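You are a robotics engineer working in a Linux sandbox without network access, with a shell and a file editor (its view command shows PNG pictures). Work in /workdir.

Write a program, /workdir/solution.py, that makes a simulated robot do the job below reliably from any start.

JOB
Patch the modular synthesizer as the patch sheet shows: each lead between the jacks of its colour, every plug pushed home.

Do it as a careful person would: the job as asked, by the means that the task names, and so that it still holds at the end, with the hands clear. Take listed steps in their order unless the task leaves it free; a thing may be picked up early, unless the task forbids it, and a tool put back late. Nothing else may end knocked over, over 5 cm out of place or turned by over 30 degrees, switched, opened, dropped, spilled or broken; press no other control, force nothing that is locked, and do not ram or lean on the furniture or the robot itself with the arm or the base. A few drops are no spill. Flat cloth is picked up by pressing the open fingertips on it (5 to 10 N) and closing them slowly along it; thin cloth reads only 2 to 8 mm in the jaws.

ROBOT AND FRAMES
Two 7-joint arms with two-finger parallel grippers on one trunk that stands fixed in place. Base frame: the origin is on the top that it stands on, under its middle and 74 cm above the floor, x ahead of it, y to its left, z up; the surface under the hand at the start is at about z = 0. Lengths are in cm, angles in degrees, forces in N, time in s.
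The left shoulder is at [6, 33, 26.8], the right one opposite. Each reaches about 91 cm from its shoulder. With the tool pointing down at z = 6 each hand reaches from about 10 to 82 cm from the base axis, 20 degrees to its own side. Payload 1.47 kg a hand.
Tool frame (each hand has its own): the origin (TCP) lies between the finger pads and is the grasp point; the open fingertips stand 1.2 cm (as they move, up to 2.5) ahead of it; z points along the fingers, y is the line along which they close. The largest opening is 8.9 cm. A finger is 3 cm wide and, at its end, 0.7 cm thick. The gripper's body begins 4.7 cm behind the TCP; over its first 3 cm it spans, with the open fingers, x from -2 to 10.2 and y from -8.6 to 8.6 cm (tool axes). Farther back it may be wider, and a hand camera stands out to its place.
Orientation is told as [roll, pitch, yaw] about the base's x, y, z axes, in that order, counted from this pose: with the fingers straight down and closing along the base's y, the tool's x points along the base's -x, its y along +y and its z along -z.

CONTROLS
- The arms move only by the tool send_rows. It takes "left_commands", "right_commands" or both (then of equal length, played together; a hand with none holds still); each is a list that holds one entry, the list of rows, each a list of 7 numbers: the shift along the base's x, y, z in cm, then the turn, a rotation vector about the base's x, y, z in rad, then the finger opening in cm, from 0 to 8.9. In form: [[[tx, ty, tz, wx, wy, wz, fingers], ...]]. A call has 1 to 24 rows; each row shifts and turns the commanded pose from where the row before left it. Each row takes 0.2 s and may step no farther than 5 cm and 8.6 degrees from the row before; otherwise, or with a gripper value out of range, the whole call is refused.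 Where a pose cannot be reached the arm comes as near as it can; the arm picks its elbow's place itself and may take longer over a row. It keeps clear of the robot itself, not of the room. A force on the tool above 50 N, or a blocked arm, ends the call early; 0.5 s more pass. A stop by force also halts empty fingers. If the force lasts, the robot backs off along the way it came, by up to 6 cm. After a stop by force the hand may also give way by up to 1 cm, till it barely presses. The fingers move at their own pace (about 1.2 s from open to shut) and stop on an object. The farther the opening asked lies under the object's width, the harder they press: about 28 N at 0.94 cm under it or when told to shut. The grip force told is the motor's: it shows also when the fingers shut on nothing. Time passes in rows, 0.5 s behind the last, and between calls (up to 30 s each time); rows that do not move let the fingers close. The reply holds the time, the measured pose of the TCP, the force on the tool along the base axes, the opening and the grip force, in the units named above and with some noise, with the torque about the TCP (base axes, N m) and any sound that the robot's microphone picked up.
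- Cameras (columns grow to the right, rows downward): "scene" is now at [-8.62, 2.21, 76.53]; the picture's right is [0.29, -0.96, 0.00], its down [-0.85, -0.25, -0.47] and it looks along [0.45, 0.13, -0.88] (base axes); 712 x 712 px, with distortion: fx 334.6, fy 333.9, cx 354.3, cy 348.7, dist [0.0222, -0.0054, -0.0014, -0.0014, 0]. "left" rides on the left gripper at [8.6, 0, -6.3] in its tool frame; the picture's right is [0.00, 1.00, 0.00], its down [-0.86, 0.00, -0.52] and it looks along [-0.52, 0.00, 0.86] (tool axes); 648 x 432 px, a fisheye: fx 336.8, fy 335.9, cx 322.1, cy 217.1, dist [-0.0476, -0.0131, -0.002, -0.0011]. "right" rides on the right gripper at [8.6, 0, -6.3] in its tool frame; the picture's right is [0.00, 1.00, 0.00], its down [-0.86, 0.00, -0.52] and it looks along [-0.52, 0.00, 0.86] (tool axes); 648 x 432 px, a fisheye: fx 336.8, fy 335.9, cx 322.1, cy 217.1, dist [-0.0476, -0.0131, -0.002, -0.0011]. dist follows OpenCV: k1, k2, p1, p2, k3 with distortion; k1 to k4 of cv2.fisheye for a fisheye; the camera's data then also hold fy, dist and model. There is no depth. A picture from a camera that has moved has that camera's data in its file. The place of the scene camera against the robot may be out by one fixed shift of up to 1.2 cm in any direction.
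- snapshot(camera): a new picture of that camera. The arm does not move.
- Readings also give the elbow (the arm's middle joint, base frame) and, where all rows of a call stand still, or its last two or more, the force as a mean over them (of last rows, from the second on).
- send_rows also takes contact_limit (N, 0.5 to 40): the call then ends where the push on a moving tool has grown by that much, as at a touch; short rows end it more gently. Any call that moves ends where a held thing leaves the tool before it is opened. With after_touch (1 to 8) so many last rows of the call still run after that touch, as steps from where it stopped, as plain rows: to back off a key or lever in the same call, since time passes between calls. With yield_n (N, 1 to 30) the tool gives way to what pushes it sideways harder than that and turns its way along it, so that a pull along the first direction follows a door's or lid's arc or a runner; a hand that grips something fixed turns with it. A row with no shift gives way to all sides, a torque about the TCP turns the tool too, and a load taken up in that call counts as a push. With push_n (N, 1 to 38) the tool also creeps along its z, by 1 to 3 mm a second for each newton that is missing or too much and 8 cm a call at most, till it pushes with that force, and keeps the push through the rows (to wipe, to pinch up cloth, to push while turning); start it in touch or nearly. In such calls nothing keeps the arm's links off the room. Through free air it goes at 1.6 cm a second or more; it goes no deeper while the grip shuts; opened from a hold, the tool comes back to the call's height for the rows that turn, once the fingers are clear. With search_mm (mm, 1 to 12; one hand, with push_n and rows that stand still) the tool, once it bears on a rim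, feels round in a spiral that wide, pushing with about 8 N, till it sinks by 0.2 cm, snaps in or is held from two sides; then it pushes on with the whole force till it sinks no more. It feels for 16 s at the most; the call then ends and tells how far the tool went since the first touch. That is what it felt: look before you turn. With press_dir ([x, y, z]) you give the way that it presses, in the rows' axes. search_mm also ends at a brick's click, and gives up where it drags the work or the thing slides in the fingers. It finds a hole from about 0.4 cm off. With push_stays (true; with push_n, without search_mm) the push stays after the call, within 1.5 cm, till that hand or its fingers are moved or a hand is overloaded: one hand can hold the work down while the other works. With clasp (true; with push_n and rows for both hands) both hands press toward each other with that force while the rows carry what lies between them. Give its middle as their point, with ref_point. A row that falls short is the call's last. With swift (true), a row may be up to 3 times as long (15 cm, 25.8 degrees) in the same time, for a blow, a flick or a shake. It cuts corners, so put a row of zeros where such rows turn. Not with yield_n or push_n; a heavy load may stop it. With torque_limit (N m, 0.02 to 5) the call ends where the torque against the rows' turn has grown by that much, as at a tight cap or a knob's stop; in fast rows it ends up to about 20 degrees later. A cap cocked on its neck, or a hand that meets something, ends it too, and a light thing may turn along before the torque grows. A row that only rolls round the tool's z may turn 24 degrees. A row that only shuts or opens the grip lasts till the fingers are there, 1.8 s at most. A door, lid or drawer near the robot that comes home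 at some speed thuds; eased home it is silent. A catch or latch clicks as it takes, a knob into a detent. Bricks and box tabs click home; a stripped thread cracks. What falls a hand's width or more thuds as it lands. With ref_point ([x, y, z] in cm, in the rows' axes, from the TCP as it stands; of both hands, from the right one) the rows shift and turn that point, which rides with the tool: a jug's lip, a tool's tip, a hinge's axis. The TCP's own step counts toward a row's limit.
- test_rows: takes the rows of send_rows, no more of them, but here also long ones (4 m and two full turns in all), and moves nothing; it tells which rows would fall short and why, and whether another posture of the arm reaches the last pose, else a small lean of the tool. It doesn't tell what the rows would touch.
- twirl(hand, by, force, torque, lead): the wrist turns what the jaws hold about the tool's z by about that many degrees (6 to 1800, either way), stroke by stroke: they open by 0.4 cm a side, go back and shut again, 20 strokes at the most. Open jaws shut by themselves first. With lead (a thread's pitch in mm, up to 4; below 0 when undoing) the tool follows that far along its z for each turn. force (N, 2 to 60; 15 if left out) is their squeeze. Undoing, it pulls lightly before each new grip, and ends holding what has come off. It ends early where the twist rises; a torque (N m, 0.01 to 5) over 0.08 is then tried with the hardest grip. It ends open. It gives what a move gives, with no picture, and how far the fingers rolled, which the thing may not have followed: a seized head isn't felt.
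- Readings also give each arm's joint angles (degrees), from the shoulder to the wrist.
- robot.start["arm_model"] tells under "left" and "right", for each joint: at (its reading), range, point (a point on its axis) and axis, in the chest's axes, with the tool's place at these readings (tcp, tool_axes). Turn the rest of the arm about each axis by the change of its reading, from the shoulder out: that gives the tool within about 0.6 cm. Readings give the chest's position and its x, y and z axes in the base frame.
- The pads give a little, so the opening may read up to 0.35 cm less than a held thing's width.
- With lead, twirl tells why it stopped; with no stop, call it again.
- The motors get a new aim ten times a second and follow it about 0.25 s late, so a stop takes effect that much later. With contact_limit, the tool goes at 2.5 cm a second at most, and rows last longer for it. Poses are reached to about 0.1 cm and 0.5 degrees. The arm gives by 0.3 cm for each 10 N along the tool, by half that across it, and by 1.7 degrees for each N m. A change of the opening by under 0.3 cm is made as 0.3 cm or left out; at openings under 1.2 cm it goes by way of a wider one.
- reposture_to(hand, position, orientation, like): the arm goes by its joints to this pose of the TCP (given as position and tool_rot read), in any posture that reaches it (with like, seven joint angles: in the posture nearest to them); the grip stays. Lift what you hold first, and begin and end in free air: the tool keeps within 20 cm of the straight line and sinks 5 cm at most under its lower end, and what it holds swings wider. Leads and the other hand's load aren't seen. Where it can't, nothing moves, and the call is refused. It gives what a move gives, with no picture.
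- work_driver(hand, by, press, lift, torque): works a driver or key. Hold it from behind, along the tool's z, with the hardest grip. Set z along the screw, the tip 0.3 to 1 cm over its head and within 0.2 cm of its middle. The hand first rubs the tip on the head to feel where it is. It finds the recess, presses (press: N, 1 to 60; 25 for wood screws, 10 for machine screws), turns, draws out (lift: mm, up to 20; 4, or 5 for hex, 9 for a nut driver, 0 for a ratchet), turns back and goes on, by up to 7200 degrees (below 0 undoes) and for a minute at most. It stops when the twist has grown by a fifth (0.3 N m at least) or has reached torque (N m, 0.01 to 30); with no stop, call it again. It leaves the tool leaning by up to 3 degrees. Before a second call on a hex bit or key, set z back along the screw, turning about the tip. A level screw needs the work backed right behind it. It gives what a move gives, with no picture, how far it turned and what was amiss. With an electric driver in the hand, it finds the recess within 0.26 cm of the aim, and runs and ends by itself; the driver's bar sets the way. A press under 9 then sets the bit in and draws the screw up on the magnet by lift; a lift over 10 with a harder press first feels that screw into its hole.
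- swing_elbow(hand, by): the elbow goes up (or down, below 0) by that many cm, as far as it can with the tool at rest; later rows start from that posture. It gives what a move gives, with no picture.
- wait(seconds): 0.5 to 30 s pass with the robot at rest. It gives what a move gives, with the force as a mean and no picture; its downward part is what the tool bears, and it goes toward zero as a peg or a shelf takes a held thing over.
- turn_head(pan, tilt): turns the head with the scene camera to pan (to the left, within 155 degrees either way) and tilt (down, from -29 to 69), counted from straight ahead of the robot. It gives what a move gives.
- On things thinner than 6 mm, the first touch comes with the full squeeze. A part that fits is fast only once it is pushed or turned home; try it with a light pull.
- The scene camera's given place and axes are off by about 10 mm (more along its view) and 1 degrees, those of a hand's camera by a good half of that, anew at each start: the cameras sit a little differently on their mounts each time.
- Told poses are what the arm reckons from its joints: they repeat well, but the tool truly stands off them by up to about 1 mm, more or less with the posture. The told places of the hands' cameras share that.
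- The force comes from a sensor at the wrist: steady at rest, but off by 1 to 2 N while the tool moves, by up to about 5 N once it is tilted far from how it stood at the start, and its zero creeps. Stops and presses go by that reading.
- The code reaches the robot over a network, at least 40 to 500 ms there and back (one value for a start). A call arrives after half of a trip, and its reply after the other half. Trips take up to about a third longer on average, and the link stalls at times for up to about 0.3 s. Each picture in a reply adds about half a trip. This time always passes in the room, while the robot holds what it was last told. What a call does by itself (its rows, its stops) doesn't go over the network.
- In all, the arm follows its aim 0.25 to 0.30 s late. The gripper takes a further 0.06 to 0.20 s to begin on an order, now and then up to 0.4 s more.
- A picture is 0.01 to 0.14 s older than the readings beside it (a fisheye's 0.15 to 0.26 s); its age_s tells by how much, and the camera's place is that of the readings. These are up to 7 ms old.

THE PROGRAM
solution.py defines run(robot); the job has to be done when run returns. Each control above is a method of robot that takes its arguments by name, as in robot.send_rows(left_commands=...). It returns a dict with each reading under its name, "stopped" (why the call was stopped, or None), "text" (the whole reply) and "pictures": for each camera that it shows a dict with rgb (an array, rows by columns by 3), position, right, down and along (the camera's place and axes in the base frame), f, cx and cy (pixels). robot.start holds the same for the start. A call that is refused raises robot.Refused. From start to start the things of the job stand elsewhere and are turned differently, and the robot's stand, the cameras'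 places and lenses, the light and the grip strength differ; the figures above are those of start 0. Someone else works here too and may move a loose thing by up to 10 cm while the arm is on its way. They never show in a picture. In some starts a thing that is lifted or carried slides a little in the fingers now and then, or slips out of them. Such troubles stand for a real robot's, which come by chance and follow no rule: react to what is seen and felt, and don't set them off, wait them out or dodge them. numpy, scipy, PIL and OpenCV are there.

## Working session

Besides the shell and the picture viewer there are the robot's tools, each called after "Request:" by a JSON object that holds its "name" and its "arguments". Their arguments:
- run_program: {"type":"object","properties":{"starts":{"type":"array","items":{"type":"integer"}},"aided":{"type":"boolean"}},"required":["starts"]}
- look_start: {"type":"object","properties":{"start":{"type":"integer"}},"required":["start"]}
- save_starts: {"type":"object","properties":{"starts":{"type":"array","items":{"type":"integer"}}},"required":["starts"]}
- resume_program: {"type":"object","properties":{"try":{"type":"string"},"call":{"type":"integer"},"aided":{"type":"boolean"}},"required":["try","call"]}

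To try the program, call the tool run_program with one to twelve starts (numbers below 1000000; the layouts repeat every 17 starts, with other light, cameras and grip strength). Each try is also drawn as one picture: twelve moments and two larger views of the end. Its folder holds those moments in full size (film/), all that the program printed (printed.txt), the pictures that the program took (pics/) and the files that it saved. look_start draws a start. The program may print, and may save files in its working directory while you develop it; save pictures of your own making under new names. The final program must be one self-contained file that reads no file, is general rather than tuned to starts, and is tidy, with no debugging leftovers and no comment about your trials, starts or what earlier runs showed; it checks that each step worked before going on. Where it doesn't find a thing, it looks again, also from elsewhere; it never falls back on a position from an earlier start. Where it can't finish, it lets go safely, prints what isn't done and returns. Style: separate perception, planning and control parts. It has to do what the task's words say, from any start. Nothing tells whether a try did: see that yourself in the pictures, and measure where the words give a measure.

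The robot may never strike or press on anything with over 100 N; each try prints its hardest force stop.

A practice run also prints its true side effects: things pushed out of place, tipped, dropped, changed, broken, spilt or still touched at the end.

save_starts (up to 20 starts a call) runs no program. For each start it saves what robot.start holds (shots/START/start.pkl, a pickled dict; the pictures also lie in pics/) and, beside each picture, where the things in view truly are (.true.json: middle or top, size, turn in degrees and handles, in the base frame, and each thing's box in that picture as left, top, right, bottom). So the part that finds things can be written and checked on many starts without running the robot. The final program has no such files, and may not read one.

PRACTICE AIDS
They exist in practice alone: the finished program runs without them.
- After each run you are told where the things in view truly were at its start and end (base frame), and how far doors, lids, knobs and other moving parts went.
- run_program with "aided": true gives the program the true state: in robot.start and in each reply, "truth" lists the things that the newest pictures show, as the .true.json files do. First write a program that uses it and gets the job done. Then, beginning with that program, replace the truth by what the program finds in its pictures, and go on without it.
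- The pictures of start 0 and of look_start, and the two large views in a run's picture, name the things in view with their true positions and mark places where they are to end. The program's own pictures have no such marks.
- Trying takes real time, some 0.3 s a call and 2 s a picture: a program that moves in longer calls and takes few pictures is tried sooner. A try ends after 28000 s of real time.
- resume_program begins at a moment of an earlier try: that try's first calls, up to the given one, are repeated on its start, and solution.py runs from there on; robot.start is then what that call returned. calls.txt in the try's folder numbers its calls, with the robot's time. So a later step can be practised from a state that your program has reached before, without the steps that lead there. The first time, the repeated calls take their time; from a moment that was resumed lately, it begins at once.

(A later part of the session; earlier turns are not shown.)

```bash
cd /workdir; cat src/e_job.py
```

```text
class Scout:
    """Takes the cameras to where the things show, and keeps what is known of them."""

    REST = {"left": (22.0, 72.0, 40.0, -45.0, 0.0), "right": (30.0, -28.0, 40.0, -90.0, 0.0)}
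    OVERVIEWS = [("right", (30.0, -2.0, 38.0, 0.0, 15.0)), ("right", (32.0, 14.0, 40.0, 0.0, 15.0)),
                 ("left", (32.0, 40.0, 40.0, -90.0, 0.0)), ("right", (34.0, 5.0, 42.0, -90.0, 0.0))]
    # Yaw, pitch and distance of the views of the jacks that a camera is calibrated by.
    CALIBRATION = {"right": [(0.0, 28.0, 23.0), (-90.0, 5.0, 20.0), (-180.0, -28.0, 19.0), (-215.0, 0.0, 20.0)],
                   "left": [(-40.0, 30.0, 23.0), (-100.0, -15.0, 20.0), (-180.0, -28.0, 19.0), (-150.0, -5.0, 22.0)]}
    # Where to look for a lead: the hand, the place behind and left of the panel's middle, and the yaw.
    SEARCHES = [("right", -1.0, -30.0, 0.0), ("left", -1.0, 30.0, 0.0), ("right", 2.0, -8.0, 0.0),
                ("left", 2.0, 10.0, -60.0), ("right", 12.0, -28.0, 0.0), ("right", -8.0, -14.0, -160.0),
                ("right", 3.0, -50.0, -60.0), ("left", 12.0, 25.0, -40.0), ("right", 15.0, -5.0, -90.0)]

    # Where to look at the patched panel from: the place left of its middle, the yaw and the pitch.
    INSPECTIONS = [(6.0, -95.0, -15.0), (3.0, -150.0, 0.0), (6.0, -150.0, -32.0), (0.0, -205.0, -25.0)]

    def __init__(self, arms):
        self.arms, self.room = arms, arms.planner.room
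        self.panel, self.seated = None, {}
        self.last_seen, self.searched = {}, []

    def rest(self, hand):
        pose = np.array(self.REST[hand])
        if self.arms.held[hand] is None and np.linalg.norm(self.arms.pose(hand)[:3] - pose[:3]) > 3.0:
            self.arms.bring(hand, pose)

    def view_from(self, hand, pose):
        """What an empty hand's camera shows from a pose, or None if it cannot get there."""
        if self.arms.held[hand]:
            return None
        if not self.arms.bring(hand, np.array(pose)):
            self.rest(OTHER[hand])
            if not self.arms.bring(hand, np.array(pose)):
                return None
        self.arms.wait(0.5)
        return self.arms.look(hand)

    def place_synth(self, panel):
        self.panel = panel
        self.room.put_synth(panel, self.seated)

    def fitted_to(self, views, panel, mount=None, least=3):
        fitted = fit_panel(views, panel, mount, [jack for jack in JACKS if jack not in self.seated], least)
        return fitted if fitted and modules_agree(views[0], fitted[0]) else None

    def find_synth(self):
        for hand, pose in self.OVERVIEWS:
            self.rest(OTHER[hand])
            view = self.view_from(hand, pose)
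            rough = view and find_panel(view)
            if rough:
                return self.place_synth(rough)
        raise Mishap("the synthesizer was not found")

    def follow_panel(self, views):
        """Finds the panel anew by its pattern; tells if it still stands about where it stood."""
        found = refind_panel(views, self.panel)
        if found is None:
            raise Mishap("the panel does not show")
        moved = found.shift_from(self.panel) > 0.6
        if moved:
            self.place_synth(found)
        return not moved

    def confirm_panel(self, view):
        """Corrects the panel's pose from a close view; tells if it still stands about where it stood."""
        fitted = self.fitted_to([view], self.panel) or self.fitted_to([view], self.panel, least=1)
        if fitted:
            self.place_synth(fitted[0])
        return bool(fitted) or self.follow_panel([view])

    def sheet_views(self):
        for left, yaw in ((-14.0, 0.0), (-24.0, 10.0), (-6.0, -15.0)):
            yield self.view_from("right", np.r_[28.0, self.panel.middle[1] + left, 36.0, yaw, -30.0])
        self.rest("right")
        yield self.arms.look("scene")

    def read_sheet(self):
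        for view in filter(None, self.sheet_views()):
            sheet = find_sheet(view, self.panel)
            patch = sheet and read_patch(view, sheet)
            if patch:
                self.room.put_sheet(sheet)
                return patch
        raise Mishap("the patch sheet could not be read")

    def calibration_views(self, hand):
        arms, views = self.arms, []
        targets = [self.panel.point(back, aside * SIDE[hand]) for back, aside in ((0.5, 8.0), (2.0, 12.0), (4.0, 15.0))]
        for angles in self.CALIBRATION[hand]:
            with contextlib.suppress(Mishap):
                if any(arms.go(**{hand: viewing(arms.mounts[hand], target, *angles)}) for target in targets):
                    views.append(arms.look(hand))
        return views

    def calibrate(self, hand):
        """Learns the place and the colour cast of a hand's camera from the jacks, seen from several sides."""
        arms = self.arms
        views = self.calibration_views(hand)
        first = self.fitted_to(views[:1], self.panel) if views else None
        rough = Panel(np.r_[first[0].middle[:2], PANEL_HEIGHT], first[0].yaw) if first else self.panel
        fitted = len(views) >= 3 and self.fitted_to(views, rough, arms.mounts[hand])
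        if not fitted or abs(fitted[0].middle[2] - PANEL_HEIGHT) > 0.35:
            raise Mishap(f"the {hand} camera could not be calibrated")
        self.place_synth(fitted[0])
        arms.mounts[hand], arms.gains[hand] = fitted[1], arms.gains[hand] * neutral_gain(views, fitted[0])

    def survey(self):
        """Finds the synthesizer, gets the cameras ready and gives the patch that the sheet shows."""
        self.room.put("near", [45.0, 20.0, 0.0], np.eye(3), [27.0, 90.0, 14.0])
        self.room.put("far", [75.0, 20.0, 0.0], np.eye(3), [32.0, 90.0, 28.0])
        self.find_synth()
        patch = self.read_sheet()
        del self.room.boxes["near"], self.room.boxes["far"]
        self.calibrate("right")
        self.arms.bring("right", self.search_pose(self.SEARCHES[0]))
        self.calibrate("left")
        return patch

    def search_pose(self, search):
        hand, back, left, yaw = search
        return viewing(self.arms.mounts[hand], self.panel.point(back, left, -4.0), yaw, 35.0, 29.0)

    def find_lead(self, colour):
        """The lying plugs of a lead from a fresh look, the one farther from the edge of its group first."""
        def distance(search):
            if colour not in self.last_seen:
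                return self.searched.count(search)
            return np.linalg.norm((self.panel.point(*search[1:3]) - self.last_seen[colour]) * [0.3, 1.0, 0.0])

        for search in sorted(self.SEARCHES, key=distance):
            view = self.view_from(search[0], self.search_pose(search))
            if view is None:
                continue
            self.searched.append(search)
            seen = {each: find_lying(view, each, self.panel.point(*search[1:3]), 22.0, self.panel)
                    for each in COLOURS if each not in self.seated.values()}
            self.last_seen.update({each: plugs[0].front for each, plugs in seen.items() if plugs})
            if seen[colour]:
                middle = self.panel.point(0.0, 31.0 * np.sign(self.last_seen[colour][1] - self.panel.middle[1]))
                return sorted(seen[colour], key=lambda plug: abs(plug.front[1] - middle[1]))
        raise Mishap(f"the {colour} lead was not found")

    def inspect(self, patch):
        """Looks the panel over and notes jacks that are empty again. Gives the cables, and which show clearly."""
        self.rest("right")
        panel, mount = self.panel, self.arms.mounts["left"]
        with self.room.having("cables", panel.middle, turn(panel.yaw), [11.0, 18.0, 12.0]):
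            views = [self.view_from("left", viewing(mount, panel.point(-1.0, left, 3.0), *angles, 30.0))
                     for left, *angles in self.INSPECTIONS]
        views = list(filter(None, views))
        if len(views) < 3:
            raise Mishap("the panel could not be looked over")
        self.follow_panel(views)
        panel = self.panel
        self.seated = {jack: colour for jack, colour in self.seated.items() if not is_empty(views, panel, jack, colour)}
        self.place_synth(panel)
        traces = {colour: trace_cable(views, colour, np.array([panel.tail(jack) for jack in jacks]))
                  for colour, jacks in patch.items() if all(jack in self.seated for jack in jacks)}
        return {colour: trace[0] for colour, trace in traces.items()}, [colour for colour in traces if traces[colour][1]]


class Skills:
    """The steps of patching a lead. Each checks its outcome and raises Mishap if that is not as it should be."""

    def __init__(self, arms, scout):
        self.arms, self.scout, self.planner = arms, scout, arms.planner
        self.tries = dict.fromkeys(HANDS, 0)  # how often each hand has gone to a jack with the grip that it has
        self.hangs = {}  # how the other plug hangs from each hand's grip, as far as that is known

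    def has_good_grip(self, hand):
        return is_usable(self.arms.held[hand]) and self.tries[hand] < 3

    def check_grip(self, hand, colour, view):
        """Corrects the grip by how the plug shows between the fingers; tells if it shows."""
        grip = self.arms.held[hand]
        ends = barrel_ends(view, colour, grip.in_base(*view.tool_frame))
        if ends is not None:
            self.arms.held[hand] = Plug(grip.behind(ends[0]), grip.way)
        return ends is not None

    def close_on(self, hand, colour, plug):
        width = self.arms.fingers(hand, 0.0)
        if not 0.25 < width < 1.6:
            self.arms.fingers(hand, TAKE_OPENING)
            raise Mishap(f"the {hand} hand missed the {colour} plug")
        self.arms.held[hand] = plug.in_tool(*self.arms.frame(hand)) if width > 0.9 else lying_grip(90.0)
        self.tries[hand], self.hangs[hand] = 0, straight_hang(self.arms.held[hand])

    # ---- Picking a lead up

    def pick(self, colour, failures):
        arms, panel = self.arms, self.scout.panel
        plugs = self.scout.find_lead(colour)
        plan = chosen(pick_plans(self.planner, arms.state(), plugs, panel), failures // 2)
        if plan is None:
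            raise Mishap(f"the {colour} lead lies out of reach")
        hand, aimed, grip, approach = plan
        arms.approach(hand, PICK_OPENING, approach)
        seen = find_lying(arms.look(hand), colour, aimed.front, 6.0, panel)
        plug = min(seen, key=lambda other: np.linalg.norm(other.front - aimed.front), default=None)
        if plug is None or np.linalg.norm(plug.front - aimed.front) > 1.8 or plug.way @ aimed.way < 0.96:
            raise Mishap(f"the {colour} plug is not where it was")
        arms.lead(hand, [shifted(pick_pose(plug, grip), 1.0 * UP)], 1.5, 0, contact_limit=10.0)
        if not arms.touch(hand, -2.2 * UP, 0.2, 3.0):
            raise Mishap(f"nothing was felt under the {colour} plug")
        place, axes = arms.frame(hand)
        ground = min((place + axes @ corner)[2] for corner in (HEEL, TOE))
        arms.nudge(hand, 0.12 * UP)
        self.close_on(hand, colour, Plug(np.r_[plug.front[:2], min(ground + BARREL_R, plug.front[2] + 0.1)], plug.way))
        if not self.check_grip(hand, colour, arms.look(hand)):
            arms.fingers(hand, PICK_OPENING)
            raise Mishap(f"the {colour} plug does not show between the fingers")
        arms.lead(hand, [shifted(arms.pose(hand), 6.0 * UP)], 2.0, 0)

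    def unplug(self, hand, colour, jack):
        arms, scout = self.arms, self.scout
        plan = unplug_plan(self.planner, arms.state(), hand, jack, scout.panel.jack(jack))
        if plan is None:
            raise Mishap(f"the {hand} hand cannot get at the {colour} plug")
        arms.approach(hand, RELEASE_OPENING, plan[1])
        if not scout.confirm_panel(arms.look(hand)):
            raise Mishap("the jacks do not show where they were")
        plug = Plug(scout.panel.jack(jack), -UP)
        arms.lead(hand, [grasp_pose(plug, upright_grip(), plan[0][3])], 1.5)
        del scout.seated[jack]
        scout.place_synth(scout.panel)
        self.close_on(hand, colour, plug)
        arms.lead(hand, [shifted(arms.pose(hand), 6.0 * UP)], 0.6)

    # ---- Taking its other end

    def hang(self, holder, failures):
        """Holds the lead up so that the other hand can get at its free plug."""
        arms, taker, panel = self.arms, OTHER[holder], self.scout.panel
        arms.raise_elbows([taker])
        remedies = (lambda: None, lambda: arms.bring(taker, waiting(taker, panel)), lambda: self.scout.rest(taker),
                    lambda: self.set_upright(holder))
        for remedy in remedies[failures > 0:]:
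            remedy()
            way = chosen(hang_plans(self.planner, arms.state(), holder, panel, self.hangs[holder]), failures // 2)
            for pose in way or ():
                arms.follow({holder: [pose]}, still=0, calm=True)
            if way:
                return
        raise Mishap("no place was found to hold the lead up")

    def set_upright(self, hand):
        """Lifts a held lead and takes the arm out of an awkward posture."""
        pose = self.arms.pose(hand)
        self.arms.go(**{hand: np.r_[pose[:2], max(pose[2], 24.0), pose[3:]]})
        self.arms.swing(hand, np.array([36.0, self.scout.panel.middle[1] - 33.0, 42.0, 180.0, 0.0]))

    def sight(self, taker, colour, plug, yaw):
        """The hanging plug, seen from two sides by turns till it shows at the same place twice."""
        arms, sightings, last, expected = self.arms, [], None, plug
        for count in range(7):
            poses = [viewpoints(Plug(each.front, expected.way), yaw)[count % 2] for each in (plug, expected)]
            if count and not any(arms.go(**{taker: pose}) for pose in poses):
                break
            view = arms.look(taker)
            seen = find_hanging(view, colour, plug)
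            if seen is None and not sightings:
                if count:
                    break
                continue
            sightings = sightings[-1:] + [(view, seen)] if seen else []
            now = len(sightings) == 2 and triangulate(sightings, colour)
            if now and last and np.linalg.norm(now.front - last.front) < 0.15:
                return now
            plug, last = now or last or seen or plug, now
        raise Mishap(f"the free {colour} plug does not show hanging still")

    def take_other_end(self, holder, colour, failures):
        arms, taker = self.arms, OTHER[holder]
        self.hang(holder, failures)
        pose = arms.pose(holder)
        plug = free_plug(pose, self.hangs[holder])
        plan = sighting_plan(self.planner, arms.state(), taker, plug)
        if plan:
            arms.approach(taker, TAKE_OPENING, plan[1])
            plug = self.sight(taker, colour, plug, plan[0])
            self.hangs[holder] = Plug((plug.front - pose[:3]) @ turn(pose[3]), plug.way @ turn(pose[3]))
            plan = take_plan(self.planner, arms.state(), taker, plug, plan[0])
        if plan is None:
            raise Mishap(f"the {taker} hand cannot get at the free {colour} plug")
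        arms.follow({taker: plan}, 2.0)
        self.close_on(taker, colour, plug)

    def let_go(self, hand):
        """Lets one of a lead's two held plugs go, so that it hangs from the other hand."""
        arms, keeper = self.arms, OTHER[hand]
        spot = np.array([34.0, self.scout.panel.middle[1] - 33.0, 0.0])
        for height, drop in ((36.0, 0.0), (40.0, 14.0)):
            arms.go(**{keeper: np.r_[spot + height * UP, 180.0 + 20.0 * SIDE[keeper], 0.0],
                       hand: np.r_[spot + [0.0, 16.0 * SIDE[hand], height - drop], 180.0 + 40.0 * SIDE[hand], -20.0]})
        arms.fingers(hand, 4.5)
        arms.go(**{hand: shifted(arms.pose(hand), [0.0, 10.0 * SIDE[hand], 6.0])})

    def lay_down(self, hand):
        """Lowers a held lead onto the table beside the synthesizer, or as far as it can, and lets it go."""
        arms = self.arms
        pose = np.r_[self.scout.panel.point(2.0, -30.0)[:2], 36.0, 180.0 + 20.0 * SIDE[hand], 0.0]
        if arms.go(**{hand: pose}):
            arms.go(**{hand: shifted(pose, [4.0, -6.0, -29.0])})
        arms.touch(hand, -4.5 * UP, 0.4, 3.0)
        arms.fingers(hand, 4.5)
        arms.go(**{hand: shifted(arms.pose(hand), 15.0 * UP)})

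    # ---- Plugging in

    def peck(self, hand, place):
        """Sets the pin down at a place, and gives the height at which it meets something."""
        arms = self.arms
        arms.nudge(hand, place + 0.45 * UP - arms.plug(hand).tip)
        if not arms.touch(hand, -1.5 * UP, 0.16, 6.0):
            raise Mishap("the pin met nothing at the panel")
        return arms.plug(hand).tip[2]

    def feel_grip(self, hand, place):
        """Touches the flat panel with the pin, and gives the height at which that reads.

        A plug that is off along the camera's line of sight looks the same, but touches sooner or later."""
        arms = self.arms
        arms.nudge(hand, place + 1.0 * UP - arms.plug(hand).tip)
        early, grip = self.peck(hand, place) - place[2], arms.held[hand]
        if abs(early) > 0.1:
            sight = unit(grip.front - arms.mounts[hand].place)
            arms.held[hand] = Plug(grip.front + np.clip(early / (sight @ grip.way), -1.5, 1.5) * sight, grip.way)
        return arms.plug(hand).tip[2]

    def press(self, hand, forces):
        """Presses the plug down with these forces in turn, or till it snaps in.

        The hand gives way to the side, and rocks the plug if that wedges."""
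        arms, force, since = self.arms, np.zeros(3), len(self.arms.sounds)
        zero = arms.reading(hand, "ft_force")
        for wanted in forces:
            arms.nudge(hand, np.r_[0.02 * force[:2], -np.clip(0.04 * (wanted - force[2]), 0.0, 0.45)])
            if (arms.reading(hand, "ft_force") - zero)[2] > 15.5 and not arms.heard("snap", since):
                arms.rock(hand, arms.plug(hand).behind(-0.9))
            force = arms.reading(hand, "ft_force") - zero
            if arms.heard("snap", since):
                break
        arms.nudge(hand, 0.025 * force[2] * UP)

    def enter(self, hand, place):
        """Tries the pin at the jack and round it till it sinks in."""
        arms, yaw = self.arms, self.arms.pose(hand)[3]
        level = self.feel_grip(hand, place + 0.7 * heading(yaw + 90.0))
        for offset in search_offsets(yaw):
            arms.nudge(hand, 0.5 * UP)
            if 0.06 < level - self.peck(hand, place + offset) < 0.3:
                self.press(hand, (7.0, 8.0, 8.0))
            if level - arms.plug(hand).tip[2] > 0.3:
                return
        raise Mishap("the pin did not find its jack")

    def push_home(self, hand, colour, place, since):
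        """Pushes the plug till it is heard to snap in, with a new grip if it does not."""
        arms = self.arms
        for attempt in range(3):
            if attempt:
                arms.fingers(hand, RELEASE_OPENING)
                plug = Plug(place + 0.5 * UP, -UP)
                pose = grasp_pose(plug, upright_grip(), arms.pose(hand)[3])
                for height in (0.5, 0.0):
                    arms.lead(hand, [shifted(pose, height * UP)], 1.0)
                self.close_on(hand, colour, plug)
            if not arms.heard("snap", since):
                self.press(hand, (13.0, 14.0, 17.0, 18.0, 19.0, 20.0, 22.0, 23.0, 24.0, 25.0))
            if arms.heard("snap", since):
                return
        raise Mishap(f"the {colour} plug did not snap in")

    def withdraw(self, hand, jack):
        arms = self.arms
        arms.fingers(hand, RELEASE_OPENING)
        pose = backed(arms.pose(hand), 5.0)
        poses = [pose, shifted(pose, [2.0, 5.0 * SIDE[hand], 14.0])]
        if arms.held[OTHER[hand]]:
            poses.append(self.planner.wound(arms.state(), hand, waiting(hand, self.scout.panel)))
        while len(poses) > 1 and not self.planner.trial(arms.state(), {hand: poses}, without=[jack]):
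            poses.pop()
        arms.follow({hand: poses}, still=0)

    def insert(self, hand, colour, jack):
        arms, scout, since = self.arms, self.scout, len(self.arms.sounds)
        arms.raise_elbows(each for each in HANDS if arms.held[each])
        ways = chosen(insertion_plans(self.planner, arms.state(), hand, scout.panel.jack(jack)), self.tries[hand])
        self.tries[hand] += 1
        if ways is None:
            raise Mishap(f"the {hand} hand cannot get the {colour} plug to its jack")
        arms.follow(ways)
        view = arms.look(hand)
        if not (self.check_grip(hand, colour, view) and is_usable(arms.held[hand])):
            raise Mishap(f"the {colour} plug does not sit well in the {hand} hand")
        if not scout.confirm_panel(view):
            raise Mishap("the jacks do not show where they were")
        self.enter(hand, scout.panel.jack(jack))
        self.push_home(hand, colour, scout.panel.jack(jack), since)
        scout.seated[jack] = colour
        scout.place_synth(scout.panel)
        self.withdraw(hand, jack)

    # ---- Keeping the cables off the robot

    def drawing_plan(self, colour, cables, tries):
        others = [cable for each, cable in cables.items() if each != colour]
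        plans = drawing_plans(self.planner, self.arms.state(), cables[colour], others, self.scout.panel)
        return chosen((plan for plan in plans if self.arms.in_reach(plan[0], plan[2] + plan[3])), 3 * tries)

    def leave_cable(self, hand, zero):
        """Opens and backs off by feel. While a loop clings, it is given slack and the opening is changed."""
        arms = self.arms
        for wide in (True, False) * 3:
            arms.fingers(hand, widest_opening(self.planner, arms.state(), hand) if wide else RELEASE_OPENING)
            place, axes = arms.frame(hand)
            is_slack = np.linalg.norm(arms.reading(hand, "ft_force") - zero) < 2.5
            if is_slack and not arms.touch(hand, max(27.0 - place[2], 1.0) * unit(UP - axes[:, 2]), 0.9, 2.5):
                return
            arms.touch(hand, 1.2 * unit(arms.reading(hand, "ft_force") - zero + 0.35 * UP), 0.5, 6.0)

    def draw_back(self, colour, plan):
        """Takes a cable that leans toward an arm's stand and lays it back over the panel."""
        arms = self.arms
        hand, arms.opening[hand], way, (grip, *pull) = plan
        arms.follow({hand: way})
        zero = arms.reading(hand, "ft_force")
        try:
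            arms.lead(hand, [grip], 2.0, 0)
            if not 0.15 < arms.fingers(hand, 0.0) < 0.6:
                raise Mishap(f"the {hand} hand did not get the {colour} cable by itself")
            arms.lead(hand, pull, 0.8, 0, contact_limit=3.5)
        finally:
            self.leave_cable(hand, zero)


class Job:
    """Patches lead after lead, choosing each next step by what the hands hold and what is home."""

    STEPS, FAILURES, ROUNDS, DRAWS = 18, 5, 2, 6

    def __init__(self, robot):
        self.planner = Planner(robot.start)
        self.arms = Arms(robot, self.planner)
        self.scout = Scout(self.arms)
        self.skills = Skills(self.arms, self.scout)
        self.patch, self.leaning, self.drawn = {}, [], []

    def succeeds(self, step, *arguments):
        """Does a step; if that fails, tells why and lifts the hands clear of the work."""
        try:
            step(*arguments)
            return True
        except (Mishap, ValueError) as mishap:
            print(f"Mishap: {mishap}")
        for hand in HANDS:
            with contextlib.suppress(Mishap):
                if self.arms.pose(hand)[2] < 14.0:
                    self.arms.lead(hand, [shifted(self.arms.pose(hand), 7.0 * UP)], 1.5)
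        return False

    def survey(self):
        self.patch = self.scout.survey()

    def holding(self):
        return [hand for hand in HANDS if self.arms.held[hand]]

    def empty_jacks(self, colour):
        """From the right to the left, the nearer row first."""
        return sorted((jack for jack in self.patch[colour] if jack not in self.scout.seated), reverse=True)

    def unpatched(self):
        return [colour for colour in lead_order(self.patch) if self.empty_jacks(colour)]

    def filled_jacks(self, colour):
        return [jack for jack in self.patch[colour] if jack in self.scout.seated]

    def step(self, colour, failures):
        holding, empty, home = self.holding(), self.empty_jacks(colour), self.filled_jacks(colour)
        good = [hand for hand in holding if self.skills.has_good_grip(hand)]
        if len(good) == len(empty):
            self.skills.insert(good[-1], colour, empty[0])
        elif len(holding) == 2:
            self.skills.let_go(next(hand for hand in holding if hand not in good))
        elif home:
            self.skills.unplug(OTHER[holding[0]] if holding else HANDS[1 - failures % 2], colour, home[0])
        elif holding:
            self.scout.last_seen[colour] = self.arms.pose(holding[0])[:3]
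            self.skills.take_other_end(holding[0], colour, failures)
        else:
            self.skills.pick(colour, failures)

    def empty_hands(self):
        if len(self.holding()) == 2:
            self.succeeds(self.skills.let_go, "left")
        for hand in self.holding():
            if not self.succeeds(self.skills.lay_down, hand):
                self.succeeds(self.arms.fingers, hand, 4.5)

    def tether(self, colour):
        """Tells the planner of a plug that is home while the lead's other plug is not."""
        home = self.filled_jacks(colour)
        self.planner.anchor = self.scout.panel.tail(home[0]) if len(home) == 1 else None

    def patch_lead(self, colour):
        failures = 0
        self.tether(colour)
        for _ in range(self.STEPS):
            if self.empty_jacks(colour) and failures < self.FAILURES:
                failures = 0 if self.succeeds(self.step, colour, failures) else failures + 1
                self.tether(colour)
        self.empty_hands()
        self.planner.anchor = None

    def look_over(self):
        """Checks the plugs, and lays back the cables that lean toward the robot, the uppermost first."""
        for remaining in range(self.DRAWS, -1, -1):
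            cables, clear = self.scout.inspect(self.patch)
            self.leaning = [colour for colour in lead_order(self.patch)[::-1]
                            if colour in clear and stand_gap(self.planner, cables[colour]) < STAND_GAP]
            for colour in sorted(self.leaning, key=self.drawn.count) if remaining else ():
                plan = self.skills.drawing_plan(colour, cables, self.drawn.count(colour))
                if plan:
                    self.succeeds(self.skills.draw_back, colour, plan)
                    self.drawn.append(colour)
                    break
            else:
                return

    def do(self):
        if any(self.succeeds(self.survey) for _ in range(3)):
            for _ in range(self.ROUNDS):
                for colour in self.unpatched():
                    self.patch_lead(colour)
                if self.succeeds(self.look_over) and not self.unpatched():
                    break
        for hand in HANDS:
            self.succeeds(self.scout.rest, hand)
        if not self.patch:
            print("Not done: no lead is patched.")
        for colour in self.unpatched():
            print(f"Not done: the {colour} lead is not patched.")
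        for colour in self.leaning:
            print(f"Not done: the {colour} cable may still touch the robot's stand.")


def run(robot):
    Job(robot).do()
```

```bash
cd /workdir; cat src/c_plan.py
```

```text
# =============================================================================
# Planning
# =============================================================================

class ArmModel:
    """An arm's kinematics, and the joint motion that follows a row of poses."""

    # For each ball on the arm, from the wrist to the stand: its link, how far along that it is, and its radius.
    LINK_BALLS = (np.repeat(np.arange(4), (6, 3, 5, 7)), np.concatenate([np.linspace(0, 1, n) for n in (6, 3, 5, 7)]),
                  np.repeat([6.5, 7.0, 7.5, 6.3], (6, 3, 5, 7)))

    def __init__(self, start, hand):
        model = start["arm_model"][hand]
        chest, axes = np.array(start["chest position"]), np.array(start["chest axes"])
        self.side = SIDE[hand]
        self.zero, self.limits = np.array(model["at"]), np.array(model["range"])
        self.points = np.array(model["point"]) @ axes + chest
        self.axes = np.array([unit(axis) for axis in np.array(model["axis"]) @ axes])
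        self.tcp = np.array(model["tcp"]) @ axes + chest
        self.tool = Rotation.from_matrix((np.array(model["tool_axes"]) @ axes).T).as_matrix()

    def forward(self, joints):
        """The tool's place and axes, and a point and the axis of each joint."""
        turns = Rotation.from_rotvec(self.axes * np.radians(joints - self.zero)[:, None]).as_matrix()
        spin, shift = np.eye(3), np.zeros(3)
        points, axes = np.zeros((7, 3)), np.zeros((7, 3))
        for i in range(7):
            points[i], axes[i] = spin @ self.points[i] + shift, spin @ self.axes[i]
            spin = spin @ turns[i]
            shift = points[i] - spin @ self.points[i]
        return spin @ self.tcp + shift, spin @ self.tool, points, axes

    def reach(self, pose, joints, locked=(), steps=12):
        """The nearest joint angles that give the pose, or None."""
        goal = tool_axes(pose)
        low, high = self.limits[:, 0] + 1.0, self.limits[:, 1] - 1.0
        for _ in range(steps):
            place, tool, points, axes = self.forward(joints)
            off = goal @ tool.T
            twist = 0.5 * np.array([off[2, 1] - off[1, 2], off[0, 2] - off[2, 0], off[1, 0] - off[0, 1]])
            error = np.r_[pose[:3] - place, 20.0 * twist]
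            if np.linalg.norm(error) < 0.1:
                return joints
            jacobian = np.r_[np.cross(axes, place - points).T, 20.0 * axes.T]
            jacobian[:, list(locked)] = 0.0
            for _ in range(2):
                step = jacobian.T @ np.linalg.solve(jacobian @ jacobian.T + np.eye(6), error)
                jacobian[:, ((joints <= low) & (step < 0)) | ((joints >= high) & (step > 0))] = 0.0
            step *= min(1.0, 0.25 / (np.abs(step).max() + 1e-9))
            joints = np.clip(joints + np.degrees(step), low, high)
        return None

    def balls(self, joints, shape):
        """Balls (x, y, z, radius) that cover the hand, the forearm, the rest of the arm and the motors beside that."""
        place, tool, points, axes = self.forward(joints)
        shoulder, elbow, wrist = points[1], points[3], points[5]
        bend = wrist + 0.65 * axes[4] * ((elbow - wrist) @ axes[4])
        corners = np.array([wrist, bend, elbow, shoulder, shoulder * [1.0, 1.0, 0.0]])
        link, share, radius = self.LINK_BALLS
        arm = np.column_stack([corners[link] + share[:, None] * (corners[link + 1] - corners[link]), radius])
        motors = arm[link == 2] - 6.0 * self.side * np.c_[np.linspace(axes[3], axes[1], 5), np.zeros(5)]
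        return np.column_stack([shape[:, :3] @ tool.T + place, shape[:, 3]]), arm[link < 2], arm[link >= 2], motors


def hand_balls(opening, held=None):
    """Balls (x, y, z, radius) in the tool frame that cover a hand and its plug, whose tail is the last."""
    half, knuckle = opening / 2, 4.5 + 0.31 * opening
    one_side = [(x, half + 0.35, z, 0.35) for x in (-1.15, 0.0, 1.15) for z in (2.08, 1.2)]
    one_side += [(x, half + 0.65, z, 0.7) for x in (-0.85, 0.85) for z in (0.2, -1.0)]
    one_side += [(0.0, half + 1.0, -2.3, 1.6), (0.0, (half + 1.0 + knuckle) / 2, -3.4, 1.6),
                 (0.0, knuckle, -4.4, 1.7), (0.0, 3.0, -6.9, 2.5), (0.0, 2.1, -10.0, 3.3),
                 (-4.3, 0.6, -9.8, 1.9), (-4.3, 0.6, -11.0, 1.9)]
    one_side += [(x, 1.25, z, 0.4) for x, z in ((9.75, -5.7), (10.9, -7.75), (7.7, -7.05), (8.85, -9.0))]
    balls = one_side + [(x, -y, z, r) for x, y, z, r in one_side]
    balls += [(0.0, 0.0, -6.9, 2.5), (9.3, 0.0, -7.4, 1.7), (6.8, 0.0, -9.0, 1.6), (4.5, 0.0, -9.8, 1.6),
              (0.0, 0.0, -14.0, 4.3), (0.0, 0.0, -18.0, 4.6), (0.0, -5.3, -17.0, 1.8),
              (0.0, 0.0, -22.0, 5.0), (0.0, 0.0, -26.0, 5.3)]
    if held is not None:
        balls += [(*held.behind(-0.9), 0.5), (*held.behind(0.4), 0.6), (*held.behind(BARREL + TAIL), 0.3)]
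    return np.array(balls)


class Room:
    """What the arms have to keep clear of, as boxes."""

    def __init__(self):
        self.boxes = {}
        self.put("table", [40.0, 0.0, -10.0], np.eye(3), [100.0, 200.0, 10.0])
        self.put("mast", [-2.0, 0.0, 35.0], np.eye(3), [6.0, 5.0, 35.0])
        self.put("head", [-5.0, 1.0, 76.0], np.eye(3), [9.0, 9.0, 8.0])

    def put(self, name, middle, axes, half):
        self.boxes[name] = (np.asarray(middle, float), axes, np.asarray(half, float))

    @contextlib.contextmanager
    def having(self, name, *box):
        self.put(name, *box)
        try:
            yield
        finally:
            del self.boxes[name]

    def put_synth(self, panel, filled):
        axes = turn(panel.yaw)
        self.boxes = {name: box for name, box in self.boxes.items() if name not in JACKS}
        self.put("case", panel.point(2.6, 0.0, -PANEL_HEIGHT / 2), axes, [7.1, 18.0, PANEL_HEIGHT / 2])
        for column in range(6):
            self.put(f"knob {column}", panel.knob(column), axes, [1.1, 1.1, KNOB_HEIGHT + 0.3])
        for jack in filled:
            self.put(jack, panel.jack(jack), axes, [BARREL_R, BARREL_R, BARREL + TAIL + 0.5])

    def put_sheet(self, sheet):
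        width, height = SHEET_SIZE
        axes = np.c_[sheet.back, sheet.right, sheet.up]
        self.put("sheet", sheet.point(0.0, height / 2) + 4.0 * sheet.back, axes, [5.0, width / 2 + 1, height / 2 + 1])
        self.put("wall", sheet.foot + 40.0 * heading(0.0), np.eye(3), [20.0, 200.0, 150.0])

    def clearance(self, balls, without=()):
        middles, axes, halves = (np.array(part) for part in
                                 zip(*(box for name, box in self.boxes.items() if name not in without)))
        beyond = np.abs((balls[None, :, :3] - middles[:, None]) @ axes) - halves[:, None]
        distance = np.linalg.norm(np.maximum(beyond, 0.0), axis=2) + np.minimum(beyond.max(axis=2), 0.0)
        return distance.min(axis=0) - balls[:, 3]


def sampled(starts, ways, speed=4.0):
    """Poses, one a row, that lead each hand through its waypoints in step with the other."""
    poses = {hand: [starts[hand]] for hand in ways}
    legs = len(next(iter(ways.values())))
    for leg in range(legs):
        moves = {hand: ways[hand][leg] - poses[hand][-1] for hand in ways}
        rows = max(max(np.linalg.norm(m[:3]) / speed, np.linalg.norm(m[3:]) / 8.2) for m in moves.values())
        steps = np.ones(max(1, int(np.ceil(rows))))
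        if rows > 2.5:
            steps = np.r_[[0.3, 0.7] if leg == 0 else [1.0], steps[2:], [0.7, 0.3] if leg == legs - 1 else [1.0]]
        for hand in ways:
            poses[hand] += list(poses[hand][-1] + np.outer(np.cumsum(steps) / steps.sum(), moves[hand]))
    return poses


def calmed(poses):
    """The poses averaged over the time of one swing of a hanging lead, so that it is left without any."""
    padded = np.pad(poses, ((4, 4), (0, 0)), "edge")
    return list(np.mean([padded[k:len(padded) - 4 + k] for k in range(5)], axis=0))


def gaps(balls, others):
    return (cdist(balls[:, :3], others[:, :3]) - others[:, 3]).min(axis=1) - balls[:, 3]


class HandState:
    def __init__(self, pose, joints, opening, held):
        self.pose, self.joints, self.opening, self.held = pose, joints, opening, held
        self.shape = hand_balls(max(opening, 2 * BARREL_R), held)


def changed(state, hand, **changes):
    now = {name: getattr(state[hand], name) for name in ("pose", "joints", "opening", "held")}
    return {**state, hand: HandState(**{**now, **changes})}


class Planner:
    """Tries motions out on the arms' models. A state maps each hand to a HandState."""

    SPAN = 23.0  # how far apart the tails of a lead's plugs may be with slack in its cable

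    def __init__(self, start):
        self.models = {hand: ArmModel(start, hand) for hand in HANDS}
        self.room = Room()
        self.anchor = None  # the tail of the plug that is home, while the lead's other plug is not

    def clearances(self, state, joints, moving, without=()):
        parts = {hand: self.models[hand].balls(joints[hand], state[hand].shape) for hand in HANDS}
        found = []
        for hand in moving:
            tool, forearm, rest, motors = parts[hand]
            outer, other = np.r_[tool, forearm], np.vstack(parts[OTHER[hand]])
            found += [self.room.clearance(outer, without), gaps(tool, rest), gaps(np.r_[outer, motors], other) - 1.0]
        tails = [parts[hand][0][-1, :3] for hand in HANDS if state[hand].held] + [self.anchor]
        if len(tails) > 1 and tails[1] is not None:
            found.append([self.SPAN - np.linalg.norm(tails[0] - tails[1])])
        return np.concatenate(found)

    def fits(self, hand_state, pose, without=()):
        """Whether the hand itself has room at a pose."""
        balls = np.c_[hand_state.shape[:, :3] @ tool_axes(pose).T + pose[:3], hand_state.shape[:, 3]]
        return self.room.clearance(balls, without).min() >= 0.0

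    def trial(self, state, ways, margin=0.0, without=()):
        """The state after the ways, or None if they are not free. What is tight at first may stay as tight."""
        poses = sampled({hand: state[hand].pose for hand in ways}, ways, 3.0)
        joints = {hand: state[hand].joints for hand in HANDS}
        needed = np.minimum(self.clearances(state, joints, ways, without) - 0.3, margin)
        for row in range(1, len(next(iter(poses.values())))):
            for hand in ways:
                joints[hand] = self.models[hand].reach(poses[hand][row], joints[hand])
                if joints[hand] is None:
                    return None
            if np.any(self.clearances(state, joints, ways, without) < needed):
                return None
        for hand in ways:
            state = changed(state, hand, pose=ways[hand][-1], joints=joints[hand])
        return state

    def upright(self, hand, pose, locked=(2,)):
        """Joint angles for a pose with the elbow over the line from shoulder to wrist, or None."""
        model = self.models[hand]
        out = bearing(pose[:3] - 24.0 * tool_axes(pose)[:, 2] - model.points[0])
        guess = [-SIDE[hand] * out, 0.0, 0.0, 100.0, 0.0, 70.0, -SIDE[hand] * wrapped(out - pose[3] - 180.0)]
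        return model.reach(pose, np.clip(guess, *model.limits.T), locked, steps=40)

    def promising(self, state, goals):
        """Whether the hands could be at the goals at all."""
        if not all(self.fits(state[hand], goal) for hand, goal in goals.items()):
            return False
        joints = {hand: self.upright(hand, goals[hand], ()) if hand in goals else state[hand].joints for hand in HANDS}
        return all(each is not None for each in joints.values()) and self.clearances(state, joints, goals).min() > -3.0

    def swing(self, state, hand, pose):
        """The state with the arm upright at a pose, if it can turn its joints straight there."""
        goal = self.upright(hand, pose)
        if goal is None:
            return None
        joints = {each: state[each].joints for each in HANDS}
        for joints[hand] in np.linspace(joints[hand], goal, 20)[1:]:
            if self.clearances(state, joints, [hand]).min() < 3.0:
                return None
        return changed(state, hand, pose=pose, joints=goal)

    def elbow_rise(self, state, hand):
        """How far the elbow has room to go up with the hand at rest."""
        joints = {each: state[each].joints for each in HANDS}
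        needed = np.minimum(self.clearances(state, joints, [hand]) - 0.3, 1.5)
        joints[hand] = self.upright(hand, state[hand].pose)
        if joints[hand] is None or np.any(self.clearances(state, joints, [hand]) < needed):
            return 0.0
        now, raised = (self.models[hand].forward(each)[2][3, 2] for each in (state[hand].joints, joints[hand]))
        return raised - now

    def wound(self, state, hand, goal):
        """The goal, with its yaw counted the way round that the wrist can turn."""
        base, now = self.models[hand].points[0], state[hand]
        swing = wrapped(bearing(goal[:3] - base) - bearing(now.pose[:3] - base))
        options = wrapped(goal[3] - now.pose[3]) + np.array([0.0, -360.0, 360.0])
        wrist = now.joints[6] + SIDE[hand] * (options - swing)
        return np.r_[goal[:3], now.pose[3] + options[np.abs(wrist).argmin()], goal[4]]

    def routes(self, state, goals):
        """Ways to the goals, the simplest first."""
        starts = {hand: state[hand].pose for hand in goals}

        def over(hand, rise):
            height = max(starts[hand][2], goals[hand][2]) + rise
            return [np.r_[pose[:2], height, pose[3:]] for pose in (starts[hand], goals[hand])] + [goals[hand]]

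        yield {hand: [goals[hand]] for hand in goals}
        for rise in (0.0, 6.0, 14.0):
            yield {hand: over(hand, rise) for hand in goals}
        for ahead, aside in ((8.0, 0.0), (0.0, 8.0), (0.0, 22.0)):
            yield {hand: [shifted((starts[hand] + goals[hand]) / 2, [ahead, SIDE[hand] * aside, 4.0]), goals[hand]]
                   for hand in goals}
        if len(goals) == 2:
            for rise, first in itertools.product((0.0, 12.0), HANDS):
                second = OTHER[first]
                yield {first: over(first, rise) + [goals[first]] * 3, second: [starts[second]] * 3 + over(second, rise)}

    def route(self, state, goals, then=lambda after: True):
        """A free way to the goals after which `then` holds, and the state after it; or None."""
        if not self.promising(state, goals):
            return None
        goals = {hand: self.wound(state, hand, goal) for hand, goal in goals.items()}
        for margin in (1.5, 0.2):
            for ways in self.routes(state, goals):
                after = self.trial(state, ways, margin)
                if after:
                    return (ways, after) if then(after) else None
        return None

    def approach(self, state, hand, pose, then=lambda after: True):
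        """As route, for an empty hand that may first swing to a pose higher up: (that pose or None, ways)."""
        found = self.route(state, {hand: pose}, then)
        if found:
            return None, found[0]
< truncated lines 284-286 >
...ute(swung, {hand: pose}, then)
        return (high, found[0]) if found else None


# ---- Grips and poses --------------------------------------------------------

STAGE_HEIGHT, PICK_HEIGHT, HANG_HEIGHT, HANG_DROP = 7.0, 5.0, 46.5, 30.8
PICK_OPENING, TAKE_OPENING, RELEASE_OPENING = 2.5, 3.3, 2.2
CABLE_GRIPS = np.array([[0.0, 0.0, 1.2], [0.0, 0.0, 1.75], [-0.8, 0.0, 1.6], [0.8, 0.0, 1.6]])
ROCK, STAND_GAP = 5.0, 8.5
HANG_SPOTS = ((33.0, 33.0), (38.0, 30.0), (29.0, 36.0))
HANG_YAWS = (160.0, 210.0, 120.0, 185.0, 90.0, 240.0, 60.0, 270.0, 30.0, 300.0, 0.0, 330.0)
TAKE_LEANS = np.array([55.0, 40.0, 70.0, 25.0, 85.0])
LEANS = (15.0, 30.0, 0.0, 45.0, -15.0, 60.0, -30.0, 80.0, -50.0, 100.0, 125.0, 150.0)


def slanted(slant):
    cos, sin, _ = heading(slant)
    return np.array([sin, 0.0, cos])


def standoff(grip):
    """How far the barrel's front stands ahead of the fingers."""
    return min((grip.front - corner) @ grip.way for corner in (HEEL, TOE))


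def is_usable(grip):
    """Whether a plug that is held so can be plugged in."""
    return (15.0 < grip.slant < 42.0 and 0.0 < standoff(grip) < 1.7
            and (grip.front - HEEL) @ slanted(grip.slant + 90.0) > 0.2)


def upright_grip(slant=32.0):
    """The grip on a plug that hangs or stands, with its cable clear of the gripper's body."""
    way, start = slanted(slant), np.array([-0.2, 0.0, TOE[2]])
    return Plug(start + way * ((TOE - start) @ way + 0.6), way)


def lying_grip(slant):
    """The grip on a lying plug when the lower corner of the fingertips is just off the ground."""
    corner, up = (HEEL, slanted(slant + 90.0)) if slant > 0 else (TOE, slanted(slant - 90.0))
    return Plug(corner + np.interp(abs(slant), (30.0, 90.0), (2.1, 2.8)) * slanted(slant) + 0.43 * up, slanted(slant))


def lean_along(plug, yaw):
    return np.degrees(np.arctan2(-plug.way @ heading(yaw), -plug.way[2]))


def grasp_pose(plug, grip, yaw):
    """The pose at a yaw in which a plug lies in the fingers as the grip tells."""
    return pose_with(grip.front, plug.squeezed(heading(yaw + 90.0)).front, yaw, lean_along(plug, yaw) - grip.slant)


def pick_pose(plug, grip):
    return grasp_pose(plug, grip, bearing(-plug.way * np.sign(grip.slant)))


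def over_jack(grip, place, height, lean):
    """The pose with the held plug upright, its tip so high over a place, and the hand leaning that way."""
    return pose_with(grip.tip, place + height * UP, 180.0 + lean, -grip.slant)


def backed(pose, distance):
    return shifted(pose, -distance * tool_axes(pose)[:, 2])


def viewing(mount, target, yaw, pitch, distance):
    """The pose in which a hand camera sees the target a little above its picture's middle."""
    return pose_with(mount.place + distance * unit(mount.axes[2] - 0.15 * mount.axes[1]), target, yaw, pitch)


def waiting(hand, panel):
    """Where an empty hand is out of the other's way, and ready to take a hanging plug."""
    return np.array([34.0, panel.middle[1] + (12.0 if hand == "left" else -55.0), 32.0, 180.0 + 45.0 * SIDE[hand], -15.0])


def viewpoints(plug, yaw):
    """Two poses from which a hanging plug shows before it is taken at this yaw."""
    pose = grasp_pose(plug, upright_grip(), yaw)
    return [shifted(pose, tool_axes(pose) @ offset) for offset in ([2.8, 5.0, -8.8], [1.6, -5.0, -6.9])]


def search_offsets(yaw):
    """Places round a jack to try the pin at, reaching farthest where the grip is known least."""
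    cells = [(0.2 * (along + 0.5 * (across % 2)), 0.17 * across) for along in range(-3, 4) for across in range(-1, 2)]
    cells.sort(key=lambda cell: np.hypot(cell[0], 2.2 * cell[1]))
    return [along * heading(yaw) + across * heading(yaw + 90.0) for along, across in cells[:13]]


# ---- Plans for the steps of the job -----------------------------------------

def chosen(plans, failures):
    """One of the plans, another one after each failure; None if there is none."""
    plans = list(itertools.islice(plans, failures + 1))
    return plans[failures % len(plans)] if plans else None


def lead_order(patch):
    """The colours so ordered that no plug stands behind a jack, where the hand is, when that is filled."""
    def blocked(order):
        turn_of = {jack: place for place, colour in enumerate(order) for jack in patch[colour]}
        return sum(turn_of[column, 0] < turn_of.get((column, 1), -1) for column, row in turn_of if row == 0)

    return min(itertools.permutations(sorted(patch)), key=blocked)


def pick_plans(planner, state, plugs, panel):
    """Ways to pick up one of the plugs, those with a usable grip first: (hand, plug, grip, approach).

    The wrist only comes low beyond the plug, where the table is free."""
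    for slant, plug in itertools.product((30.0, 36.0, 40.0, 90.0, -90.0, 65.0), plugs):
        if 0.0 < slant < 60.0 and abs(bearing(-plug.way)) > 25.0:
            continue
        grip = lying_grip(slant)
        for hand in sorted(HANDS, key=lambda hand: SIDE[hand] * (panel.middle[1] - plug.front[1])):
            ready, pose = changed(state, hand, opening=PICK_OPENING), pick_pose(plug, grip)
            approach = planner.fits(ready[hand], pose) and planner.approach(
                ready, hand, shifted(pose, PICK_HEIGHT * UP),
                lambda after: planner.trial(after, {hand: [shifted(after[hand].pose, -PICK_HEIGHT * UP)]}))
            if approach:
                yield hand, plug, grip, approach
                break


def straight_hang(grip):
    """How a straight lead's free plug hangs from a hand with this grip, in the axes of the hand's yaw."""
    return Plug([4.0 * np.sign(grip.slant), 0.0, -HANG_DROP], -UP)


def free_plug(pose, hang):
    return hang.in_base(pose[:3], turn(pose[3]))


def take_yaws(taker, plug):
    """The yaws at which a hand can get a hanging plug square between its fingers, from under its cable."""
    return [yaw for yaw in 180.0 + SIDE[taker] * TAKE_LEANS
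            if -52.0 < lean_along(plug, yaw) < 12.0 and abs(plug.way @ heading(yaw + 90.0)) < 0.15]


def lifting_ways(now, goal):
    """Ways that first lift a lead clear of the table and then take it to the goal."""
    for height, ahead, turned in itertools.product((HANG_HEIGHT, 36.0), (30.0, 37.0), (0.5, 0.8, 0.2)):
        yield [np.r_[max(now[0], ahead), now[1], height, now[3] + turned * (goal[3] - now[3]), 0.0], goal]
    lifted = np.r_[now[:2], max(now[2], 26.0), now[3], now[4] / 2]
    for turned in (0.0, 1.0):
        yield [lifted, np.r_[goal[0] + 4.0, goal[1], 36.0, now[3] + turned * (goal[3] - now[3]), 0.0], goal]


def hang_plans(planner, state, holder, panel, hang):
    """Ways to hold a lead up beside the synthesizer so that the other hand can see and take its free plug."""
    taker = OTHER[holder]
    for (ahead, aside), yaw in itertools.product(HANG_SPOTS, HANG_YAWS):
        goal = planner.wound(state, holder, np.array([ahead, panel.middle[1] - aside, HANG_HEIGHT, yaw, 0.0]))
        plug = free_plug(goal, hang)
        if not (take_yaws(taker, plug) and planner.promising(state, {holder: goal})):
            continue
        for way in lifting_ways(state[holder].pose, goal):
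            after = planner.trial(state, {holder: way}, 1.0)
            if after:
                if sighting_plan(planner, after, taker, plug):
                    yield way
                break


def hanging_cable(room, plug):
    return room.having("cable", plug.behind(BARREL) + 10.0 * UP, np.eye(3), [0.8, 0.8, 14.0])


def reach_for(planner, state, taker, plug, yaw):
    """The way that brings the open fingers round a hanging plug at a yaw, or None."""
    grip, step = upright_grip(np.clip(33.0 + lean_along(plug, yaw), 33.0, 39.0)), 4.5 * heading(yaw)
    found = planner.route(
        state, {taker: shifted(grasp_pose(plug, grip, yaw), -step)},
        lambda after: planner.trial(after, {taker: [shifted(after[taker].pose, step)]}, 0.5, ["cable"]))
    return found and found[0][taker] + [shifted(found[1][taker].pose, step)]


def sighting_plan(planner, state, taker, plug):
    """The yaw at which a hanging plug can be seen and then taken, and the approach to the first look; or None."""
    state = changed(state, taker, opening=TAKE_OPENING)
    with hanging_cable(planner.room, plug):
        for yaw in take_yaws(taker, plug):
            first, second = viewpoints(plug, yaw)
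            approach = planner.approach(state, taker, first, lambda seeing: planner.route(
                seeing, {taker: second}, lambda after: reach_for(planner, after, taker, plug, yaw)))
            if approach:
                return yaw, approach
    return None


def take_plan(planner, state, taker, plug, yaw):
    """As reach_for, at the nearest yaw that suits how the plug hangs."""
    with hanging_cable(planner.room, plug):
        yaws = sorted(take_yaws(taker, plug), key=lambda other: abs(other - yaw))
        return next(filter(None, (reach_for(planner, state, taker, plug, other) for other in yaws)), None)


def insertion_plans(planner, state, hand, place):
    """Ways that bring the held plug over a jack, and the lead's other plug along if that is held too."""
    grip, partner = state[hand].held, OTHER[hand]
    depth = STAGE_HEIGHT + PIN - max(0.0, 0.5 - standoff(grip))

    def goes_home(after):
        home = shifted(after[hand].pose, -depth * UP)
        return planner.trial(changed(after, hand, held=None, opening=RELEASE_OPENING), {hand: [home, backed(home, 5.0)]})

    released = changed(state, hand, held=None, opening=RELEASE_OPENING)[hand]
    for lean in LEANS:
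        goals = [{hand: over_jack(grip, place, STAGE_HEIGHT, SIDE[hand] * lean)}]
        rocked = pose_with(grip.tip, place + (STAGE_HEIGHT - depth + 0.4) * UP, goals[0][hand][3], -grip.slant - ROCK)
        if not (planner.fits(released, shifted(goals[0][hand], -depth * UP)) and planner.fits(released, rocked)):
            continue
        if state[partner].held:
            goals = [{**goals[0], partner: over_jack(state[partner].held, place + 17.0 * heading(SIDE[partner] * way),
                                                     10.0, SIDE[partner] * outward)}
                     for way, outward in ((90.0, 30.0), (90.0, 50.0), (110.0, 65.0), (70.0, 15.0))]
        found = next(filter(None, (planner.route(state, each, goes_home) for each in goals)), None)
        if found:
            yield found[0]


def unplug_plan(planner, state, hand, jack, place):
    """The pose in which to grip a plug that is home, and the approach to it; or None."""
    state = changed(state, hand, opening=RELEASE_OPENING)
    for lean in LEANS:
        pose = grasp_pose(Plug(place, -UP), upright_grip(), 180.0 + SIDE[hand] * lean)
        approach = planner.fits(state[hand], pose, [jack]) and planner.approach(
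            state, hand, backed(pose, 7.0),
            lambda after: planner.trial(after, {hand: [backed(after[hand].pose, -7.0)]}, without=[jack]))
        if approach:
            return pose, approach
    return None


def stand_gap(planner, points):
    """How near the points come to the axis of an arm's stand."""
    return cdist(points[:, :2], [model.points[0, :2] for model in planner.models.values()]).min()


def drawing_arc(cable, station, panel):
    """Places that take a point of a cable over the line between its tails and behind it, with some slack left."""
    span, along = np.linalg.norm(cable[-1] - cable[0]), unit(cable[-1] - cable[0])
    near, far = station - 4.0, CABLE - station - 4.0
    aside = max(0.0, (span ** 2 + near ** 2 - far ** 2) / (2 * span))
    back = np.cross(UP, along) * np.sign(np.cross(UP, along) @ heading(panel.yaw))
    return [cable[0] + aside * along + np.sqrt(max(near ** 2 - aside ** 2, 0.0)) * (cos * back + sin * UP)
            for cos, sin, _ in map(heading, (110.0, 70.0, 30.0))]


def met_by_fingers(points, radius, pose, opening):
    """Whether any of the balls gets between the fingers, and whether any gets under them, on their way to a pose."""
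    along, across, ahead = ((points - pose[:3]) @ tool_axes(pose)).T
    outside, beyond = np.maximum(np.abs(along) - TOE[0], ahead - TOE[2]), np.abs(across) - opening / 2
    return np.any((outside < 0.0) & (beyond < 0.0)), np.any((outside < radius + 0.1) & (np.abs(beyond - 0.45) < 0.6 + radius))


def pinches(cable, others):
    """Ways to set the fingers over a cable: (cable from its nearer end, station, grip, pose, opening).

    Those come first that are far along the cable, hold it deep and meet no other cable."""
    def dense(*cables):
        return np.vstack([part for each in cables for part in (each, (each[1:] + each[:-1]) / 2)])

    own, rest, found = dense(cable), dense(*others, cable[:0]), []
    plugs = np.array([each[end] + rise * UP for each in (cable, *others) for end in (0, -1) for rise in range(-3, 2)])
    for grip, askew, pitch, opening, cable, station in itertools.product(
            CABLE_GRIPS, (0.0, -25.0, 25.0), (-25.0, -10.0, -40.0), (3.2, 2.2), (cable, cable[::-1]), range(7, 15)):
        way = unit(cable[station + 2] - cable[station - 2])
        pose = pose_with(grip, cable[station], bearing(way) + askew, pitch)
        if not (abs(way @ tool_axes(pose)[:, 2]) > 0.85 or met_by_fingers(own, 0.25, pose, opening)[1]
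                or any(met_by_fingers(plugs, BARREL_R, pose, opening))):
            cost = np.dot(met_by_fingers(rest, 0.25, pose, opening), (7.0, 1.5)) + 3.0 * grip[2] - min(station, 13)
            found.append((cost, (cable, station, grip, pose, opening)))
    return [pinch for _, pinch in sorted(found, key=lambda item: item[0])]


def drawing_plans(planner, state, cable, others, panel):
    """Ways to draw a cable back from the arm's stand: (hand, opening, way to it, poses from the grip on)."""
    for (cable, station, grip, pose, opening), hand in itertools.product(pinches(cable, others), HANDS):
        swing = wrapped(bearing(cable[-1] - cable[0]) - pose[3])
        arc = list(zip([cable[station], *drawing_arc(cable, station, panel)], (0.0, 0.4, 0.7, 1.0)))

        def pull(yaw):
            return [pose_with(grip, point, yaw + swing * share, pose[4]) for point, share in arc]

        def can_pull(after):
            poses = pull(after[hand].pose[3])
            return planner.trial(after, {hand: poses + [backed(poses[-1], 13.0)]})

        ready = changed(state, hand, opening=opening)
        found = (stand_gap(planner, pose[None]) > 10.3 and all(planner.fits(ready[hand], each) for each in pull(pose[3]))
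                 and planner.promising(ready, {hand: pose}) and planner.route(ready, {hand: backed(pose, 7.0)}, can_pull))
        if found:
            yield hand, opening, found[0][hand], pull(found[1][hand].pose[3])


def widest_opening(planner, state, hand):
    """How far a hand has room to open where it is."""
    joints = {each: state[each].joints for each in HANDS}
    return next((opening for opening in (7.0, 5.5, 4.0)
                 if planner.clearances(changed(state, hand, opening=opening), joints, [hand]).min() > 0.0), 2.2)
```

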